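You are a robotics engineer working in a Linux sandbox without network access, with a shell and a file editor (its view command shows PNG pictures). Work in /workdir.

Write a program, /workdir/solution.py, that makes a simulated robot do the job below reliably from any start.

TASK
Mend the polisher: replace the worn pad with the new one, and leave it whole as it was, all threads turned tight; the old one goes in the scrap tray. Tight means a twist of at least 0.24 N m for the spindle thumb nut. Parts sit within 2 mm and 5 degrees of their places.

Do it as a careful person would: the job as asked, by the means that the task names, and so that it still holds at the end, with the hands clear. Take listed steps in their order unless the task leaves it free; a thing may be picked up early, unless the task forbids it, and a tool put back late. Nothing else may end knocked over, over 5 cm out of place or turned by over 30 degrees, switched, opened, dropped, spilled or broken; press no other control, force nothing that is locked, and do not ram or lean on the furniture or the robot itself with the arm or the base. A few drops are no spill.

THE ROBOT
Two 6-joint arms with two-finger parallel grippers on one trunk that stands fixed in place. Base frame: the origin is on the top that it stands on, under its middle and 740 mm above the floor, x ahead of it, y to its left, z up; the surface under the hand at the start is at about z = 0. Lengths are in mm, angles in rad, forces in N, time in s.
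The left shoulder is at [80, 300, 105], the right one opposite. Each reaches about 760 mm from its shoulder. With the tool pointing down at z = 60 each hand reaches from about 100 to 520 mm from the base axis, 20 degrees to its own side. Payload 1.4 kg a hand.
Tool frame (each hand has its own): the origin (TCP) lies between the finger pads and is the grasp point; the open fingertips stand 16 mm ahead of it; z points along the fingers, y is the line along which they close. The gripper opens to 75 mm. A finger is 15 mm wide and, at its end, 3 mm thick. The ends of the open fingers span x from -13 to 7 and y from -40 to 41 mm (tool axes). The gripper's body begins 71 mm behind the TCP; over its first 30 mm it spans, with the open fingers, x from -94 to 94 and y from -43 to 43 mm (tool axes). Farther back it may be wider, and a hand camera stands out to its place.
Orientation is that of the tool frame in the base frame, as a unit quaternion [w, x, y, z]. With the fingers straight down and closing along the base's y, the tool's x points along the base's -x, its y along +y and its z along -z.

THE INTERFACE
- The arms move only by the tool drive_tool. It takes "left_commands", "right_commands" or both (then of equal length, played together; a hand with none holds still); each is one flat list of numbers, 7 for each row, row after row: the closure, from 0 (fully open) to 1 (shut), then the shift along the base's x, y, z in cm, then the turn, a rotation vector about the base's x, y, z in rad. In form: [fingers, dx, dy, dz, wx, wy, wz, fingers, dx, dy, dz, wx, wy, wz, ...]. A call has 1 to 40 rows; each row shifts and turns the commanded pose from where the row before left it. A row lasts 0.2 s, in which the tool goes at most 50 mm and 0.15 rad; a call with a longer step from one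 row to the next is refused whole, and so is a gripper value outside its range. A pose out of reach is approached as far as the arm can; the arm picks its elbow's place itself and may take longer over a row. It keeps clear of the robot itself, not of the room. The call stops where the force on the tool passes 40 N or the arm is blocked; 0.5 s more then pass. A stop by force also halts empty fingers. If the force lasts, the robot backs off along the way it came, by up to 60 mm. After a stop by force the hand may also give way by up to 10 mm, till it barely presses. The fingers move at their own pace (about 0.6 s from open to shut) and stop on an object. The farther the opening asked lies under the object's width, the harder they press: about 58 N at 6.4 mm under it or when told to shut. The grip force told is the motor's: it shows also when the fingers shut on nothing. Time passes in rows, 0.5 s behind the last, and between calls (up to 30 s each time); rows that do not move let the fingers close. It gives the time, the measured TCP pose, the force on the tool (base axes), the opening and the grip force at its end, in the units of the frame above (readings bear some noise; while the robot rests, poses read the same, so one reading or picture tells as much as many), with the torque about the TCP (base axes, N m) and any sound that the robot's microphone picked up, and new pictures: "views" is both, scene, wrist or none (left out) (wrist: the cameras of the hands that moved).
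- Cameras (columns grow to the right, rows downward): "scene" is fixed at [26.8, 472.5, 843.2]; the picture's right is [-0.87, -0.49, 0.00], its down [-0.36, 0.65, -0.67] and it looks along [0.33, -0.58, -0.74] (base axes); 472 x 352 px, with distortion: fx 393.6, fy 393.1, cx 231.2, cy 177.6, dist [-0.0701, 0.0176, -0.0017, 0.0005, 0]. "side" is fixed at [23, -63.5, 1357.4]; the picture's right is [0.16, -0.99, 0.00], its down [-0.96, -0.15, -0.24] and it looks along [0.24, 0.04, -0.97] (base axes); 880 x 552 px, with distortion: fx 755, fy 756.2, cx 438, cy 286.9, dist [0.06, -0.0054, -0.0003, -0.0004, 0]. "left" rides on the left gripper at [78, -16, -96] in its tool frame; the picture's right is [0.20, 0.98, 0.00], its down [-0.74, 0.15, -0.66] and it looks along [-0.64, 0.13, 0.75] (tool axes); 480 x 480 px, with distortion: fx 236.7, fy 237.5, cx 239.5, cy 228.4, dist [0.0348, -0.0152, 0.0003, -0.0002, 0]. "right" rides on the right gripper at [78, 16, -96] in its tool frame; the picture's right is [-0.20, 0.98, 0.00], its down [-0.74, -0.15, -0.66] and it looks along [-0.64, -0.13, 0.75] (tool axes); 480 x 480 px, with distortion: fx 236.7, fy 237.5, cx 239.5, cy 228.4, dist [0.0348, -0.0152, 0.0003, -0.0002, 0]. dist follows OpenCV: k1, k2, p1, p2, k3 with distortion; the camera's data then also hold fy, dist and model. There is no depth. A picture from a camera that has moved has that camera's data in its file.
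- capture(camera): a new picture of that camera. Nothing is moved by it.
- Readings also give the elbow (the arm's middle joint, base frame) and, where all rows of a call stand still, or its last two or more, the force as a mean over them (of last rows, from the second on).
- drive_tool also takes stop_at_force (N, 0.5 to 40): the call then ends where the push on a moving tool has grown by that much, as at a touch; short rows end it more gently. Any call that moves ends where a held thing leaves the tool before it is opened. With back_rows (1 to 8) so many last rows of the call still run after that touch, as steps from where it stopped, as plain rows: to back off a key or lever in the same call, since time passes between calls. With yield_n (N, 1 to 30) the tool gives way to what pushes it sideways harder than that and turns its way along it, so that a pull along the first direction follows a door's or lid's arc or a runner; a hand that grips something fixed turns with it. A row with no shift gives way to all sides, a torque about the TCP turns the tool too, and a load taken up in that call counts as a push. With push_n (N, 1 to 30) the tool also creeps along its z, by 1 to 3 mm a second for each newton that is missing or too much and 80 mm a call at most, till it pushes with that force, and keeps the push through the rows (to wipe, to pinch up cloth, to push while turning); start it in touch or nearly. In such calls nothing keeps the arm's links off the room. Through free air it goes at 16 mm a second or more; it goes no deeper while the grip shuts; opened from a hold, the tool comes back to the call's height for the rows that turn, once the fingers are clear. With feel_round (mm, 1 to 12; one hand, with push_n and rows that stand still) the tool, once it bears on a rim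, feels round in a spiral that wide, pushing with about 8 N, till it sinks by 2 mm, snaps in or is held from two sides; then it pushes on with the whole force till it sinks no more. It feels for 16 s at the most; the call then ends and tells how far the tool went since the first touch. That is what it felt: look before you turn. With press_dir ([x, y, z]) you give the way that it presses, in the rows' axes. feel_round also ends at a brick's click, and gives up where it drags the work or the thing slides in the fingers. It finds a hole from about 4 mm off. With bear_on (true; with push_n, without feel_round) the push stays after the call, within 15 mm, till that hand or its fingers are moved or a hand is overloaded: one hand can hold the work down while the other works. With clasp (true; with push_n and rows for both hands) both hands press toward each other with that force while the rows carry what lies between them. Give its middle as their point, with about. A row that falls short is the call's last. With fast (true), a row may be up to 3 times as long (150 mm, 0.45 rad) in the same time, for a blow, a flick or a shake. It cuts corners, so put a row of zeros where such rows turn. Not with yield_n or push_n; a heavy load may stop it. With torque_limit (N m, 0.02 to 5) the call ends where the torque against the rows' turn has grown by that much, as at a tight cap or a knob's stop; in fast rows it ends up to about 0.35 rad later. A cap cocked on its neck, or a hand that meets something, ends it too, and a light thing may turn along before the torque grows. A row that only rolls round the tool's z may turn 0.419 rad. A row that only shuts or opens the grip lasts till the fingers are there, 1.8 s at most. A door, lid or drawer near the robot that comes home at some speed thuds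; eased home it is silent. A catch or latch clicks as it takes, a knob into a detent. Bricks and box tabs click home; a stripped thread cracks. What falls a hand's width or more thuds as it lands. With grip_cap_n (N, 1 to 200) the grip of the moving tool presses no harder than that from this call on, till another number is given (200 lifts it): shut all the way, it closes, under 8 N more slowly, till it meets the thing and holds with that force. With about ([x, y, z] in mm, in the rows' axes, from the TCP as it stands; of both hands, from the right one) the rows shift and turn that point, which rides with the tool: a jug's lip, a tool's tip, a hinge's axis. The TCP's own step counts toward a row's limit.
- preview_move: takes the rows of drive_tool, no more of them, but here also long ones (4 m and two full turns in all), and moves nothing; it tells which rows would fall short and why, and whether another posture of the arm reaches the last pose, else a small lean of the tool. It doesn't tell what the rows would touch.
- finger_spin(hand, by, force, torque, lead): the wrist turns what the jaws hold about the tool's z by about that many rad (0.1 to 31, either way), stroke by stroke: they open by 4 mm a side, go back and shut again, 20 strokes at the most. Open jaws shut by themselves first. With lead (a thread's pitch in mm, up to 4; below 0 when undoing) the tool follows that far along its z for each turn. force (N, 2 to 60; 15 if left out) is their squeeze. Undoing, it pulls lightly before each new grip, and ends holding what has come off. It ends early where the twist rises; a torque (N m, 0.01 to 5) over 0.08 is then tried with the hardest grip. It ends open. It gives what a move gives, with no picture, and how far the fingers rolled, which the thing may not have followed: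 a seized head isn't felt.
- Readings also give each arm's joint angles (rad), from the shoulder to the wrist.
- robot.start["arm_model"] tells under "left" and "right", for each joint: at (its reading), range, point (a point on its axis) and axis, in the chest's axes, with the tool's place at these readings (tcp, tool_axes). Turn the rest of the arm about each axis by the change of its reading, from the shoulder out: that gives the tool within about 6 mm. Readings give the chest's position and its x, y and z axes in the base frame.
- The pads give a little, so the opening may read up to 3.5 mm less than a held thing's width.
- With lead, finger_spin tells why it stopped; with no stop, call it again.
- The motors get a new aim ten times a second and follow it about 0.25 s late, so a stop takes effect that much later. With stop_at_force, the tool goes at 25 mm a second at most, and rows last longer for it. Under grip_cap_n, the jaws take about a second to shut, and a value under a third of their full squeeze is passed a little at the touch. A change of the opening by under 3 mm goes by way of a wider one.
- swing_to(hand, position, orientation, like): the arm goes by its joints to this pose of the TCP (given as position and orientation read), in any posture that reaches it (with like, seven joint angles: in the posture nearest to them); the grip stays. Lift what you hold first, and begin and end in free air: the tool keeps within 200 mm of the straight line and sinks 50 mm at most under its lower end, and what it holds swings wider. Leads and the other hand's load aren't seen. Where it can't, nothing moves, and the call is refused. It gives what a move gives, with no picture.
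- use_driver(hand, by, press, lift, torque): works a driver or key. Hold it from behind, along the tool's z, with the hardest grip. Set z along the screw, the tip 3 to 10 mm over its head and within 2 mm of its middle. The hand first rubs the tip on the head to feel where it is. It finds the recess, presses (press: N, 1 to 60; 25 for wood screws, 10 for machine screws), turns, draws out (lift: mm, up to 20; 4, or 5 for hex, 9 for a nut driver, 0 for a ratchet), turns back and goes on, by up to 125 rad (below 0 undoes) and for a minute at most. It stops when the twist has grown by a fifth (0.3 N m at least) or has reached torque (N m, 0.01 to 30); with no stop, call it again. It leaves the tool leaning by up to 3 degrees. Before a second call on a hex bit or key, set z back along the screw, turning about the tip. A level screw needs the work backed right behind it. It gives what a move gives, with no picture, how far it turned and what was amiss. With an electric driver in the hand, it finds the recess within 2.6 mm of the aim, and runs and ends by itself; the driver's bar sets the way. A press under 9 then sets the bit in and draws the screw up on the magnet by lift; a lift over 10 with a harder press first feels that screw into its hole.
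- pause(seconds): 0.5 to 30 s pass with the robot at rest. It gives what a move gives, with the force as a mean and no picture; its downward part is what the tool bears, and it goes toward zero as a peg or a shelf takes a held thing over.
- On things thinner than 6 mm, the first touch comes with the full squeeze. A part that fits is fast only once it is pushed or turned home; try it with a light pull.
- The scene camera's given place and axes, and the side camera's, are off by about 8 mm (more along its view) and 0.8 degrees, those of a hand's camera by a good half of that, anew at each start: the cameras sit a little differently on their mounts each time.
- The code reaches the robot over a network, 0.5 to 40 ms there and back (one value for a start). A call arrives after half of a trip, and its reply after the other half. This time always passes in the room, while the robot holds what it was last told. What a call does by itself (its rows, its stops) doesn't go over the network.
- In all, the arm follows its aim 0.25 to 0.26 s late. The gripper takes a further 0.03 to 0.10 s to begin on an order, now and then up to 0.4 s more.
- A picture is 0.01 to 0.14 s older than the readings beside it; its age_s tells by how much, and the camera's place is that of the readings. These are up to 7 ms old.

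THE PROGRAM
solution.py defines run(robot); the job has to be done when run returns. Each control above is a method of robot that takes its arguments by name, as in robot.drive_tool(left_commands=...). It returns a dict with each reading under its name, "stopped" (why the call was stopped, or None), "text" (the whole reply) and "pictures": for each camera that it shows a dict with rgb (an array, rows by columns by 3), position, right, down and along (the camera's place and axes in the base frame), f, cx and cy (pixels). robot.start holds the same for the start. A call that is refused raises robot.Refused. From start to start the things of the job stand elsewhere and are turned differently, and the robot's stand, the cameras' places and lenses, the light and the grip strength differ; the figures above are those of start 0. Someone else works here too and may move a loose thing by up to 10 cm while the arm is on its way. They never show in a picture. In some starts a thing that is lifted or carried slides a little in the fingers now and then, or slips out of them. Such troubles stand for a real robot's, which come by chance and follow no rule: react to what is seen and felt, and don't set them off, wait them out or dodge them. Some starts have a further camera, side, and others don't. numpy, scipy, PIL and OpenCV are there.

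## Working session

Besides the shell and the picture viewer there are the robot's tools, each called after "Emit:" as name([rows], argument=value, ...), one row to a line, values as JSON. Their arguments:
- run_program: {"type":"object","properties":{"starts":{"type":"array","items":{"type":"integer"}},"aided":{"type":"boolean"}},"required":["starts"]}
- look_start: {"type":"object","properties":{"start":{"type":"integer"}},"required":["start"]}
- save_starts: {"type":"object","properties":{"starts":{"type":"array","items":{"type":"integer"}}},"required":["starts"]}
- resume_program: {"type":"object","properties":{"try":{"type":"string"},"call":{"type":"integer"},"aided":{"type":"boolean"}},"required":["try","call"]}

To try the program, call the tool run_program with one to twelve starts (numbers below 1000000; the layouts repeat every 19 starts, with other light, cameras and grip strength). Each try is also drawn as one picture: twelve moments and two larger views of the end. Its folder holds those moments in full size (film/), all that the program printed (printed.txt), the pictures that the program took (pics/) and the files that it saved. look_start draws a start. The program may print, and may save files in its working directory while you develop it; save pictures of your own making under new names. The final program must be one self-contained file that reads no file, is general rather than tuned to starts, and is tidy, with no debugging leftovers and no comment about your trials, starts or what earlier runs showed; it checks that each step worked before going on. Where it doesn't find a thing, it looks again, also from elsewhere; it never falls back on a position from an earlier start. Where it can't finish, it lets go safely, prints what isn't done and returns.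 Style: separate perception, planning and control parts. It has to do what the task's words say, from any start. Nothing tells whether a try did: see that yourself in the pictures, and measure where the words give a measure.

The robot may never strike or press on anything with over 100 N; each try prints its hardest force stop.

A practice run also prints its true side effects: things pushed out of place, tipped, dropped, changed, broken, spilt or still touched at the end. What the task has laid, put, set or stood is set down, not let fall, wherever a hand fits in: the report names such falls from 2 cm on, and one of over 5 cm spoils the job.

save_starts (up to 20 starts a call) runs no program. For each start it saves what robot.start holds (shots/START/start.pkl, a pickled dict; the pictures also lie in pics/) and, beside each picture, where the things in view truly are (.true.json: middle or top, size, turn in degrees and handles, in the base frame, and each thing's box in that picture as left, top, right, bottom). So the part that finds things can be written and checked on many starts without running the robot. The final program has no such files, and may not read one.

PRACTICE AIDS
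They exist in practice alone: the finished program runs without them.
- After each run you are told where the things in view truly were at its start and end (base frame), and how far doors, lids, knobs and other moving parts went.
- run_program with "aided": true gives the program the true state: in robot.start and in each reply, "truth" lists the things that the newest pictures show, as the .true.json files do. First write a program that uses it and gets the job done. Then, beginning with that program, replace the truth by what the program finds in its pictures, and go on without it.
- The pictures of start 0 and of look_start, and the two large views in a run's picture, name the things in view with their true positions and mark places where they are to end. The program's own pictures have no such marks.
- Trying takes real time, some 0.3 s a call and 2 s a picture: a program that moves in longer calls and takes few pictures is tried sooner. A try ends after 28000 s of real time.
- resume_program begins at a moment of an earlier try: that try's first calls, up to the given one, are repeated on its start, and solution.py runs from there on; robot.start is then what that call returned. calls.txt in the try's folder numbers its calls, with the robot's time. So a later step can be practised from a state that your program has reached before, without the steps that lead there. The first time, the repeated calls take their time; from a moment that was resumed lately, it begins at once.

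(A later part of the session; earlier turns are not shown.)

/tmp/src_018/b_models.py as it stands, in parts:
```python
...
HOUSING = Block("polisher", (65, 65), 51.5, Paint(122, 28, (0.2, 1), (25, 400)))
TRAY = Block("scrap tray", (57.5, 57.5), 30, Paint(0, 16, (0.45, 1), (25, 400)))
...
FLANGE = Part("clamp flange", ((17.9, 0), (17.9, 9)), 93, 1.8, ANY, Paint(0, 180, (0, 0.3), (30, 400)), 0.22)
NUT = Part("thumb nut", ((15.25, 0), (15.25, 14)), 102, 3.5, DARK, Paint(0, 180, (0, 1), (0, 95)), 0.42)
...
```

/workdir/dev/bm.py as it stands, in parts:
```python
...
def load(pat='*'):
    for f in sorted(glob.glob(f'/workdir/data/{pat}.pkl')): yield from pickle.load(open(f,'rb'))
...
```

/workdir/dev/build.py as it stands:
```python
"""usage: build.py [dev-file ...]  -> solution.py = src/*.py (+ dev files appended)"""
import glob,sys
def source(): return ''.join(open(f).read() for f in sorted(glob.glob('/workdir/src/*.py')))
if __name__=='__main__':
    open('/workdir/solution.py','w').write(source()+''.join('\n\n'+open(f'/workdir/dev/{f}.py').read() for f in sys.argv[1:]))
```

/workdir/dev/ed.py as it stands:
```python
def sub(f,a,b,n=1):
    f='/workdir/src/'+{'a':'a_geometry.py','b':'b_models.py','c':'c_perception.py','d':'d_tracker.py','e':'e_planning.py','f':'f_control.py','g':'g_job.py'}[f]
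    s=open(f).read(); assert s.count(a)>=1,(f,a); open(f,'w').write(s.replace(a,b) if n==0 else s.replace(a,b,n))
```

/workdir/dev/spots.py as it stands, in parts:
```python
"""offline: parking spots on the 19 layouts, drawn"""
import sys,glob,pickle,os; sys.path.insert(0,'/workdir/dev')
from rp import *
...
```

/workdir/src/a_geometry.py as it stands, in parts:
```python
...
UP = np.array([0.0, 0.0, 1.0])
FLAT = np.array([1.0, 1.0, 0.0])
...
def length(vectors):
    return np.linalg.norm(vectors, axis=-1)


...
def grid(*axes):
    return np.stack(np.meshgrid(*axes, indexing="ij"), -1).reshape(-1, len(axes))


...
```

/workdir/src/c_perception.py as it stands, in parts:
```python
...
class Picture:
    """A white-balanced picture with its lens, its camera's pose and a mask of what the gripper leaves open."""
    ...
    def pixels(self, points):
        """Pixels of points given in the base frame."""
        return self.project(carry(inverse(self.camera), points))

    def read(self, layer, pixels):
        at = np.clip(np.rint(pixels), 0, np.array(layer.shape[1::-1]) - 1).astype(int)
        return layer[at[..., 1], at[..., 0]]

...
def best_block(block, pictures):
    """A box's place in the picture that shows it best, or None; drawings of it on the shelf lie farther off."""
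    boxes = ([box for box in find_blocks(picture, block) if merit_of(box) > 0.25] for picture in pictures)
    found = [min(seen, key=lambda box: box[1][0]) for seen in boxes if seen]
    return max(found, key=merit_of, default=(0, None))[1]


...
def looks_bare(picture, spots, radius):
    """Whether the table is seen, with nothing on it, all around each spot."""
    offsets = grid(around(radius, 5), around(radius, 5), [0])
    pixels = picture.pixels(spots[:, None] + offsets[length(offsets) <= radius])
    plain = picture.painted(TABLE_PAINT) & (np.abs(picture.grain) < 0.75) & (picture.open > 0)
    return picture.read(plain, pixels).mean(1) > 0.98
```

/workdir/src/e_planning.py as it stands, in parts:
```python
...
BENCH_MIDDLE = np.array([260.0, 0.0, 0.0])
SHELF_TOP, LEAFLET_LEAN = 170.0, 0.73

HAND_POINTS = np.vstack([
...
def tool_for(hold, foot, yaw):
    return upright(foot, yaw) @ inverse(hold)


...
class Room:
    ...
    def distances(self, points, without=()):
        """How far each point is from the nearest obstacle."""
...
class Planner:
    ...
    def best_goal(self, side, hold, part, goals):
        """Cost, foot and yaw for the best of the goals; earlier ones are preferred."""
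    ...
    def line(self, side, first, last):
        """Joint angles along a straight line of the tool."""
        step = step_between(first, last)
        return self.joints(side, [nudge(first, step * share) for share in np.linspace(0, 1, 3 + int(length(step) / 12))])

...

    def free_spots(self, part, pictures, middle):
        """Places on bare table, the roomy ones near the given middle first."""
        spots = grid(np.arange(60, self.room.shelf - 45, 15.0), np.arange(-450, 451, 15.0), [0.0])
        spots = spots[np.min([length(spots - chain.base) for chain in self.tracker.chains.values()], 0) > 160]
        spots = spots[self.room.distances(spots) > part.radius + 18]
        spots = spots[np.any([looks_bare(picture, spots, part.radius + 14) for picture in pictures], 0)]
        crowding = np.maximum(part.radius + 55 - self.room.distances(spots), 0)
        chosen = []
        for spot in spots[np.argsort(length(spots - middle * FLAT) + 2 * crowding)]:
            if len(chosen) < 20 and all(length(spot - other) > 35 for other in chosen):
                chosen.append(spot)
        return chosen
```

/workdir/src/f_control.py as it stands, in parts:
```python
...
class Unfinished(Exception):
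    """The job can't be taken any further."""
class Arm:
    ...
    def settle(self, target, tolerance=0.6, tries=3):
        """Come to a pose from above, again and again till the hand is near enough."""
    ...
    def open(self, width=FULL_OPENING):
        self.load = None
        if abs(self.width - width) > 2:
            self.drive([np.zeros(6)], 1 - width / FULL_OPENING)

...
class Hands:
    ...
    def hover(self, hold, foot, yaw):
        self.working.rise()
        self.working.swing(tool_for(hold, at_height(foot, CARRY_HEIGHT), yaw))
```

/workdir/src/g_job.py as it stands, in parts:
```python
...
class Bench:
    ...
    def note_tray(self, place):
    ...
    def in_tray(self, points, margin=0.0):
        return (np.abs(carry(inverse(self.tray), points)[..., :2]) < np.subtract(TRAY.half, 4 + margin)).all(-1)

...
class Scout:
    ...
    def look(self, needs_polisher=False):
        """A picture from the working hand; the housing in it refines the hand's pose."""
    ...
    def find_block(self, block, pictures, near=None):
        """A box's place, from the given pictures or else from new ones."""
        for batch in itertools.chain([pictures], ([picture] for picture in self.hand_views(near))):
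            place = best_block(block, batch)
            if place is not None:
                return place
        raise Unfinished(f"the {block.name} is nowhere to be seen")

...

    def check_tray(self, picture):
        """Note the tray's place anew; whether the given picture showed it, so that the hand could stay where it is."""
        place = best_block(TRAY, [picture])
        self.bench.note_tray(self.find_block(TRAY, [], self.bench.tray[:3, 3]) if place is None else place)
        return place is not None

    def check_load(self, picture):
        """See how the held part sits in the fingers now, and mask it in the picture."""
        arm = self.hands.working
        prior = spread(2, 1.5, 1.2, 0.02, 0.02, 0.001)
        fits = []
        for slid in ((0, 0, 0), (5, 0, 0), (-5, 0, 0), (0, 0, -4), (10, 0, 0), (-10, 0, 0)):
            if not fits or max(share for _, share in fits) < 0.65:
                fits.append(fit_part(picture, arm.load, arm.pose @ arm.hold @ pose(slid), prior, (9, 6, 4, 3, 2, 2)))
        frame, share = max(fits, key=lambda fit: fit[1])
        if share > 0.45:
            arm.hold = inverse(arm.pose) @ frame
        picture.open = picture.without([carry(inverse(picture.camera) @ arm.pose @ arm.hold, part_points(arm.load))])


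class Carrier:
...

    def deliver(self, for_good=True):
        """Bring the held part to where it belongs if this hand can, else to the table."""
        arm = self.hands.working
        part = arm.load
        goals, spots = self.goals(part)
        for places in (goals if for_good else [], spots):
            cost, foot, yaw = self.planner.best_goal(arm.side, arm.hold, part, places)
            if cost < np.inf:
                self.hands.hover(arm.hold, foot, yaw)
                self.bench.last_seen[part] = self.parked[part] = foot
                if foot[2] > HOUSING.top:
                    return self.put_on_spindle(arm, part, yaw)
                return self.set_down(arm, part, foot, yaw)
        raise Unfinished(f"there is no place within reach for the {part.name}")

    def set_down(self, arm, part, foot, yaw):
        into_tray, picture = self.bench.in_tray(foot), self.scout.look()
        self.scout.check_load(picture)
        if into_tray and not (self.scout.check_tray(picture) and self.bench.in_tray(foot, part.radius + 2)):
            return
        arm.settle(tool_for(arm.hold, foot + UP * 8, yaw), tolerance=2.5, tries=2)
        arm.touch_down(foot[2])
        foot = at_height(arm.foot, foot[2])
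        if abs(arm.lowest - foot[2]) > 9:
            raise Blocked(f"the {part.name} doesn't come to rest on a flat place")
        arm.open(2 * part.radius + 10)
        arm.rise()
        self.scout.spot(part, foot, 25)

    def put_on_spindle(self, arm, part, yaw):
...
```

View /tmp/m.png

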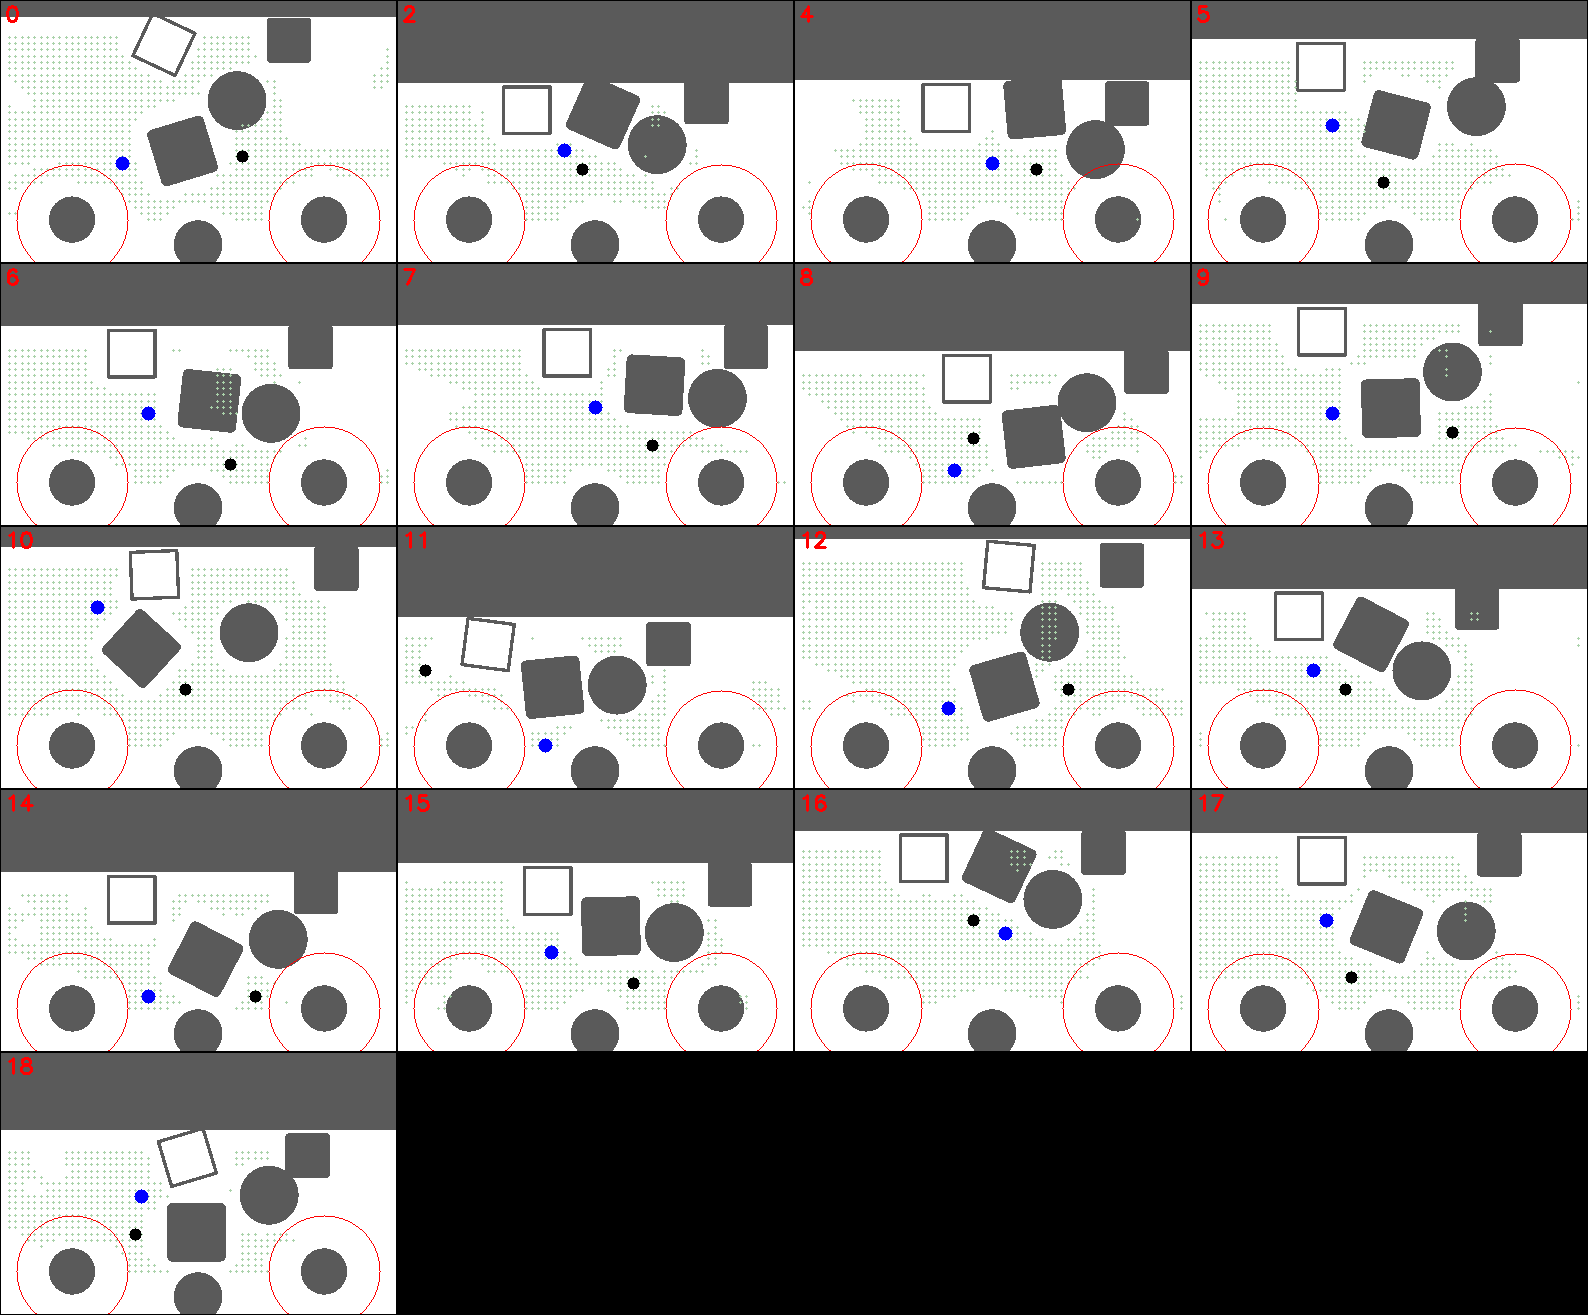

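```bash
cd /workdir; cat > /tmp/e2.py <<'E'
import sys; sys.path.insert(0,'/workdir/dev')
from ed import sub
s=open('/workdir/src/e_planning.py').read()
old=s[s.index('    def free_spots('):]
sub('e',old,'''    def free_spots(self, part, pictures, middle):
        """Places on bare table. Those come first that are near the middle and leave a falling part room to roll."""
        spots = grid(np.arange(60, self.room.shelf - 45, 15.0), np.arange(-450, 451, 15.0), [0.0])
        spots = spots[(self.beyond_shoulders(spots) > 25) & (self.room.distances(spots) > part.radius + 18)]
        spots = spots[np.any([looks_bare(picture, spots, part.radius + 14) for picture in pictures], 0)]
        crowding = np.maximum(part.radius + 50 - self.room.distances(spots), 0)
        margins = [self.beyond_shoulders(spots), spots[:, 0], self.room.distances(spots, LOW_THINGS)]
        risk = np.exp(-np.array(margins) / 45).sum(0) * (1200 if part is FLANGE else 250)
        chosen = []
        for spot in spots[np.argsort(length(spots - middle * FLAT) + 3 * crowding + risk)]:
            if len(chosen) < 20 and all(length(spot - other) > 35 for other in chosen):
                chosen.append(spot)
        return chosen

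    def beyond_shoulders(self, spots):
        """How far each spot is from the zones at the shoulders into which no hand gets."""
        return np.min([length(spots - chain.base) for chain in self.tracker.chains.values()], 0) - SHOULDER_ZONE
''')
sub('e','''SHELF_TOP, LEAFLET_LEAN = 170.0, 0.73
''','''SHELF_TOP, LEAFLET_LEAN, SHOULDER_ZONE = 170.0, 0.73, 135.0
LOW_THINGS = ("board", NUT.name, FLANGE.name)  # they don't keep the fingers from what lies beside them
''')
E
python /tmp/e2.py; OMP_NUM_THREADS=1 OPENBLAS_NUM_THREADS=1 python dev/spots.py 2>&1 | tail -30; bash dev/tr.sh 019_start209 "^== set_down left worn" 3 22 200
```

```text
0 @210,-120 r66 s234 clal0.5 @345,210 r115 s299 worl3.0 newr0.6 clal0.5 thur0.5
2 @180,30 r73 s296 clar1.6 @135,-45 r72 s266 worl2.7 newl1.8 clar1.6 thur1.2
4 @180,-75 r73 s255 clar1.7 @165,15 r76 s304 worr2.9 newr2.0 clar1.7 thur1.3
5 @150,15 r69 s299 clal0.8 @270,150 r87 s258 worl2.3 newr1.4 clal0.7 thur0.5
6 @120,30 r66 s277 clal0.8 @225,135 r83 s233 worl2.3 newr0.5 clal0.7 thur1.0
7 @150,-75 r75 s242 clar0.5 @165,0 r61 s318 worl2.4 newr1.7 clar0.4 thur0.4
8 @165,45 r74 s276 clal1.0 @135,90 r39 s223 worl2.3 newr0.6 clal0.7 thur0.5
9 @195,-135 r59 s213 clal0.7 @270,150 r83 s258 worl2.3 newr0.6 clal0.5 thur0.7
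10 @390,240 r74 s335 clal0.4 @390,330 r75 s331 worl3.4 newr1.6 clal0.4 thul0.4
11 @255,435 r111 s237 clar1.4 @105,-105 r42 s200 worl2.2 newr0.9 clar0.9 thul0.8
12 @210,-180 r57 s192 clal0.7 @360,150 r146 s336 worr2.4 newr0.4 clal0.7 thur0.3
13 @195,90 r67 s250 clal0.8 @150,15 r58 s299 worl2.4 newl1.1 clal0.8 thul0.8
14 @300,-75 r65 s329 clal0.7 @255,450 r130 s246 worl2.5 newr0.4 clal0.4 thur1.0
15 @120,-75 r67 s233 clal0.7 @210,105 r70 s246 worl2.3 newr0.6 clal0.7 thur0.9
16 @270,45 r74 s330 clar1.2 @195,0 r72 s329 worl2.4 newr1.7 clar1.2 thur1.2
17 @270,150 r69 s258 clal0.9 @345,345 r126 s289 worl2.2 newr0.5 clal0.5 thul0.4
18 @240,135 r67 s244 clal0.4 @300,195 r70 s262 worl2.8 newr1.0 clal0.4 thul0.3
pull -> True 
#114 t=208.2 l n=3 c=1.00 d=[ 0.2 -0.2 46. ] w=0.00 p=[220.1, 58.1, 143] Fz=-0.9] Mz=0.01 W=50.8 
#115 t=210.9 l n=10 c=1.00 d=[236.   46.3   5.6] w=1.12 p=[454.8, 105.9, 152] Fz=0.6] Mz=0.02 W=50.8 
== set_down left worn pad [466.8  81.4   4. ] 0.11
#116 capture left} 
observe  left  -> False share 0.00 moved [0. 0. 0. 0. 0. 0.] pol [224.6  33. ]
check_load  -> None moved [-2.4  0.2 -1.4 -0.1 -0.3  0.1] foot-axis [242.8  50.2 133. ]
note_tray [481.6  64.5   1.1] -> None 
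#117 t=213.6 l n=9 c=1.00 d=[  -1.1   -1.3 -120.8] w=0.01 p=[455.2, 102.9, 33.4] Fz=0.7] Mz=0.0 W=50.8 
#118 t=215.1 l n=5 c=1.00 d=[-1.5  1.7 -2.2] w=-0.00 p=[454.1, 104.5, 30] Fz=0.2] Mz=0.02 W=50.8 
settle [458.8  80.4  34.7] -> None miss [-0.4  0.2  1.2 -0.   0.1 -0.2]
#119 t=216.5 l n=4 c=1.00 d=[ -0.    0.  -10.8] w=-0.00 p=[456.2, 103.4, 23.1] Fz=0.7] Mz=0.0 W=50.8 
press_down 10.85 -> 4.11 low 4.2
#120 t=217.5 l n=2 c=1.00 d=[ 0.  -0.   2.1] w=0.00 p=[456, 103.1, 23.2] Fz=-0.1] Mz=-0.02 W=50.8 
press_down -2.11 -> 2.08 low 4.3
#121 t=218.4 l n=1 c=0.17 d=[0. 0. 0.] w=0.00 p=[455.9, 103.3, 23] Fz=-0.1] Mz=-0.04 W=61.9 
#122 t=220.0 l n=5 c=0.17 d=[  0.8  -0.4 120.8] w=0.00 p=[454.7, 104.8, 141.9] Fz=-1.7] Mz=-0.03 W=61.9 
#123 capture left} 
observe  left  -> False share 0.00 moved [0. 0. 0. 0. 0. 0.] pol [224.6  33. ]
note_tray [476.8  69.3  -0.5] -> None 
sight worn pad  [469.3  79.6   4. ] 25 -> 0.76 [467.1  85.6   2.5] 
== pick new pad
pick new pad [343.1 -92.8   8. ]  -> <right c0.5 tilt0.10 0.6> 
pick new pad [343.1 -92.8   8. ]  -5.52 -> None 
== withdraw
#124 t=223.2 l n=10 c=0.17 d=[-243.1  217.9   29. ] w=0.03 p=[213.1, 323, 170.7] Fz=2.4] Mz=0.04 W=61.9 
```

View /tmp/m.png

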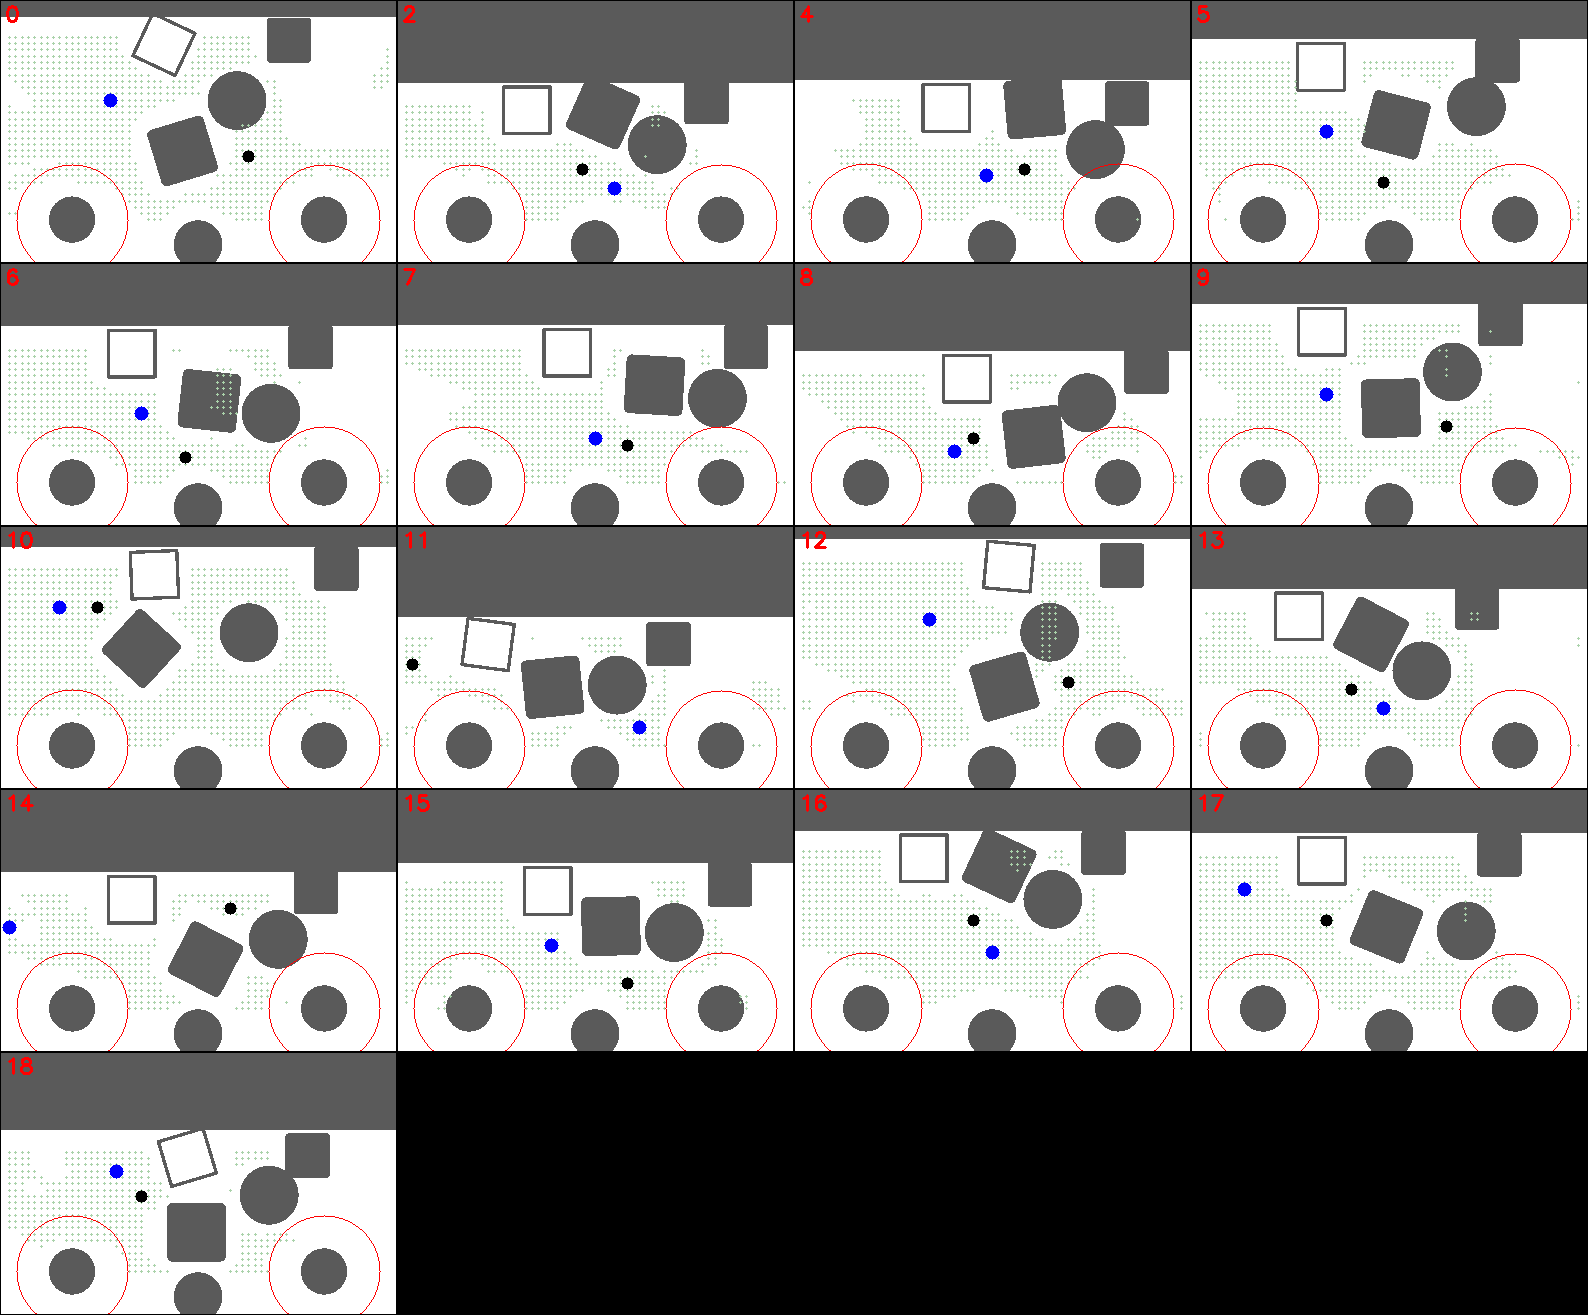

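```bash
cd /workdir; python - <<'E'
import sys,pickle; sys.path.insert(0,'dev'); import build, numpy as np, cv2
G={}; exec(build.source(),G); globals().update({k:v for k,v in G.items() if not k.startswith('__')})
ims=[]
for k in range(19):
    s=pickle.load(open(f'shots/{k}/start.pkl','rb'))
    if 'side' not in s['pictures']: continue
    p=Picture(s['pictures']['side']); X,Y=np.arange(600,-150,-3.),np.arange(750,-750,-3.)
    px=p.pixels(grid(X,Y,[0.])).reshape(len(X),len(Y),2).astype(np.float32)
    im=cv2.remap(s['pictures']['side']['rgb'],px,None,cv2.INTER_LINEAR)[...,::-1].copy()
    for y in(450,-450): cv2.line(im,(int((750-y)/3),0),(int((750-y)/3),300),(0,0,255),1)
    cv2.line(im,(0,200),(500,200),(0,0,255),1); cv2.putText(im,str(k),(4,20),0,0.7,(0,255,255),2); ims.append(im)
ims=ims[:12]; ims+=[ims[0]*0]*(-len(ims)%3)
cv2.imwrite('/tmp/m.png',np.vstack([np.hstack(ims[i:i+3]) for i in range(0,len(ims),3)]))
E
```

```text
(no output)
```

View /tmp/m.png

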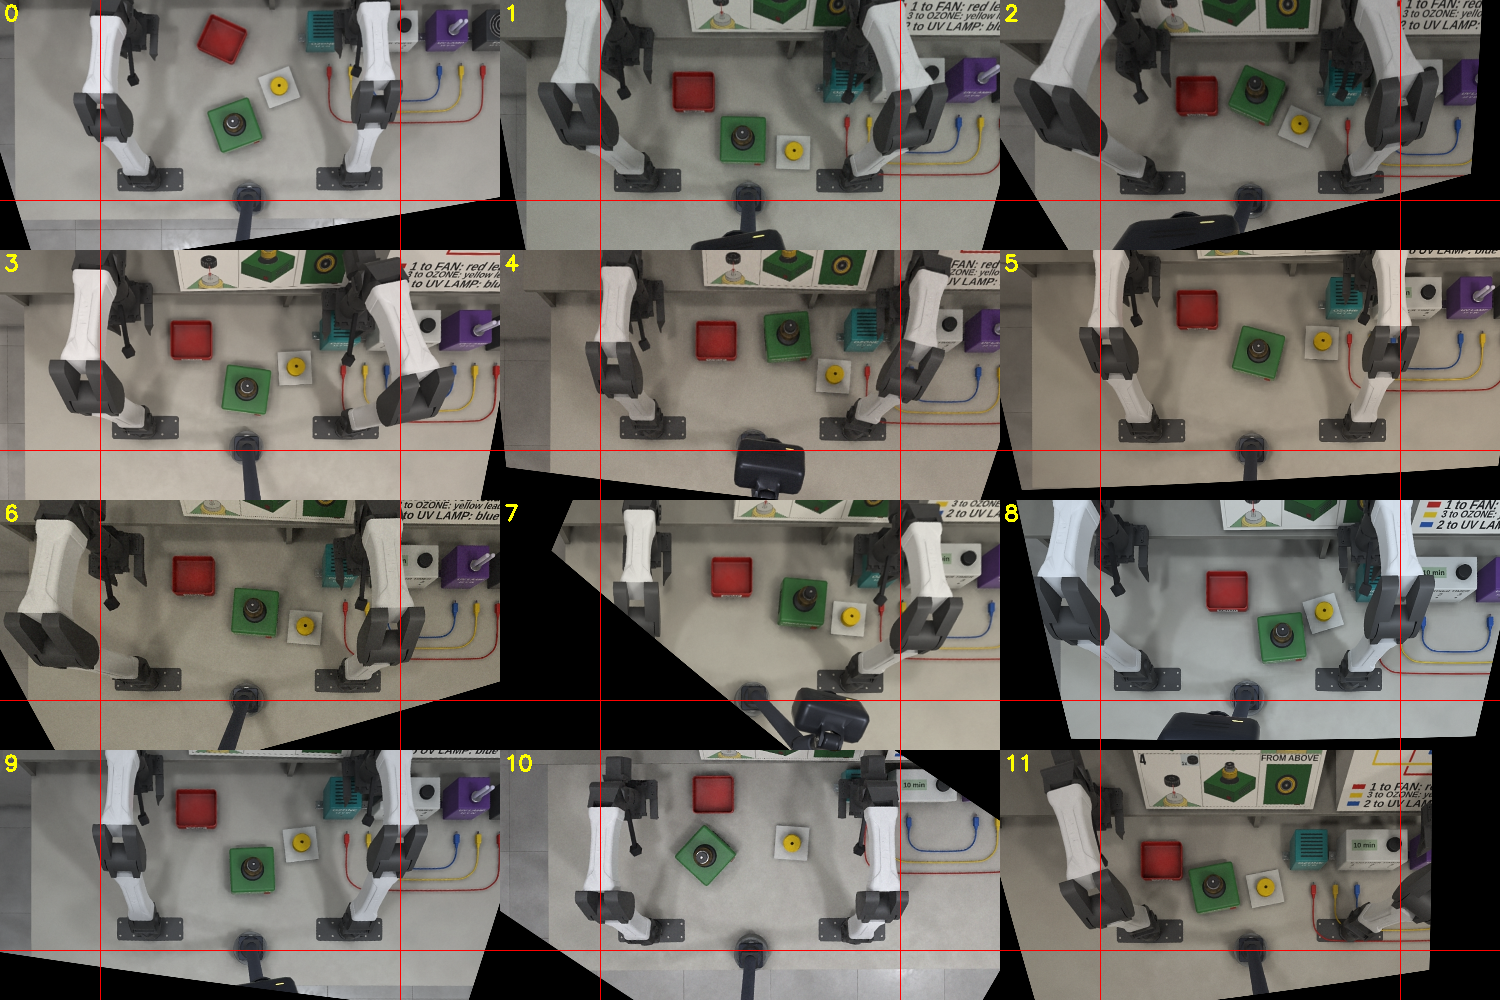

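```bash
cd /workdir; cat > /tmp/e3.py <<'E'
import sys; sys.path.insert(0,'/workdir/dev')
from ed import sub
sub('e','''        margins = [self.beyond_shoulders(spots), spots[:, 0], self.room.distances(spots, LOW_THINGS)]
''','''        from_edges = np.minimum(spots[:, 0], 560 - np.abs(spots[:, 1]))
        margins = [from_edges, self.beyond_shoulders(spots), self.room.distances(spots, LOW_THINGS)]
''')
s=open('/workdir/src/g_job.py').read()
sub('g',s[s.index('    def check_tray('):s.index('    def check_load(')],'''    def tray_stays(self):
        """Look at the tray past the held part and note its place; whether it is right where it was thought to be."""
        expected, picture = self.bench.tray[:3, 3], self.look()
        self.check_load(picture)
        place = best_block(TRAY, [picture])
        self.bench.note_tray(self.find_block(TRAY, [], expected) if place is None else place)
        return place is not None and length((place - expected) * FLAT) < 6

''')
sub('g',s[s.index('    def deliver('):s.index('        arm.settle(tool_for(arm.hold, foot + UP * 8')],'''    def deliver(self, for_good=True):
        """Bring the held part to where it belongs if this hand can, else to the table."""
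        arm = self.hands.working
        foot, yaw = self.carry_over(arm, for_good)
        for _ in range(3):
            if not self.bench.in_tray(foot) or self.scout.tray_stays():
                break
            foot, yaw = self.carry_over(arm, for_good)
        if foot[2] > HOUSING.top:
            self.put_on_spindle(arm, arm.load, yaw)
        else:
            self.set_down(arm, arm.load, foot, yaw)

    def carry_over(self, arm, for_good):
        """Carry the held part over the best place for it; returns the foot and yaw that it is to have there."""
        part = arm.load
        goals, spots = self.goals(part)
        for places in (goals if for_good else [], spots):
            cost, foot, yaw = self.planner.best_goal(arm.side, arm.hold, part, places)
            if cost < np.inf:
                self.hands.hover(arm.hold, foot, yaw)
                self.bench.last_seen[part] = self.parked[part] = foot
                return foot, yaw
        raise Unfinished(f"there is no place within reach for the {part.name}")

    def set_down(self, arm, part, foot, yaw):
        self.scout.check_load(self.scout.look())
''')
E
python /tmp/e3.py; sed -n '/def deliver/,/def put_on_spindle/p' src/g_job.py; grep -h -A3 "^== set_down .* worn pad" runs/019_start*/trace.txt | grep -c note_tray; for f in runs/019_start*/trace.txt; do grep "note_tray" $f | sed 's/.*note_tray //; s/ -> None//' | tr -d '\n'; grep "^== set_down .* worn pad" $f | cut -c12-; done
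```

```text
    def deliver(self, for_good=True):
        """Bring the held part to where it belongs if this hand can, else to the table."""
        arm = self.hands.working
        foot, yaw = self.carry_over(arm, for_good)
        for _ in range(3):
            if not self.bench.in_tray(foot) or self.scout.tray_stays():
                break
            foot, yaw = self.carry_over(arm, for_good)
        if foot[2] > HOUSING.top:
            self.put_on_spindle(arm, arm.load, yaw)
        else:
            self.set_down(arm, arm.load, foot, yaw)

    def carry_over(self, arm, for_good):
        """Carry the held part over the best place for it; returns the foot and yaw that it is to have there."""
        part = arm.load
        goals, spots = self.goals(part)
        for places in (goals if for_good else [], spots):
            cost, foot, yaw = self.planner.best_goal(arm.side, arm.hold, part, places)
            if cost < np.inf:
                self.hands.hover(arm.hold, foot, yaw)
                self.bench.last_seen[part] = self.parked[part] = foot
                return foot, yaw
        raise Unfinished(f"there is no place within reach for the {part.name}")

    def set_down(self, arm, part, foot, yaw):
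        self.scout.check_load(self.scout.look())
        arm.settle(tool_for(arm.hold, foot + UP * 8, yaw), tolerance=2.5, tries=2)
        arm.touch_down(foot[2])
        foot = at_height(arm.foot, foot[2])
        if abs(arm.lowest - foot[2]) > 9:
            raise Blocked(f"the {part.name} doesn't come to rest on a flat place")
        arm.open(2 * part.radius + 10)
        arm.rise()
        self.scout.spot(part, foot, 25)

    def put_on_spindle(self, arm, part, yaw):
0
[285.4 254.6   0. ] [292.  251.5  -0.1] [289.7 251.3  -0. ] [282.2 249.5  -0.1]  left worn pad [267.4 254.6   4. ] -0.02
[476.8  81.4  -0.4] [481.6  64.5   1.1] [476.8  69.3  -0.5] [481.2  66.5   1. ]  left worn pad [466.8  81.4   4. ] 0.11
[325.5 109.4   0. ] [316.  106.3  -0. ] [316.6 106.7   0. ] [317.9 109.6  -0. ]  right worn pad [325.5 109.4   4. ] -0.00
[423.2 162.1   0. ] [406.1 167.2   0. ] [407.3 165.2   0. ]  left worn pad [413.2 162.1   4. ] 0.03
[367.1 157.9   0. ] [366.7 156.6  -0. ] [367.7 153.9  -0. ] [372.8 150.6  -0. ] [376. 153.   0.]  left worn pad [357.1 157.9   4. ] -0.05
[369.   65.9   0. ] [358.5  77.7   0. ] [358.9  76.9   0. ] [389.9  77.6   0. ]  left worn pad [359.   65.9   4. ] -0.06
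[306.7  59.7   0. ] [304.   61.2   0. ] [303.9  60.8   0. ] [311.1  59.3   0. ] [307.1  54.7   0. ] [314.2  53.7  -0. ]  left worn pad [296.7  59.7   4. ] 0.01
[419.1 160.    0. ] [419.2 166.    0. ] [421.7 165.9   0. ] [424.3 159.8  -0. ]  left worn pad [409.1 160.    4. ] 0.02
[466.5 104.    0. ] [467.8 122.    0. ] [469.6 121.9   0. ] [466.3 118.3   0. ] [468.5 117.3   0. ]  left worn pad [448.5 104.    4. ] 0.33
[300.4 254.7   1.4] [283.5 252.   -0. ] [282.6 250.9  -0. ] [277.9 249.7  -0. ]  left worn pad [282.4 254.7   4. ] -0.00
[486.1 -39.9   1.5] [481.  -52.1  -0.2] [478.2 -50.4  -0.2] [478.8 -43.1   1.4]  right worn pad [476.1 -39.9   4. ] -0.04
[367.6 214.6   0. ] [367.2 209.1   0. ] [370.  208.9   0. ] [371.6 205.6   0. ]  left worn pad [357.6 214.6   4. ] -0.08
```

```bash
cd /workdir; python dev/build.py spy; python -c "import solution"
```

```text
(no output)
```

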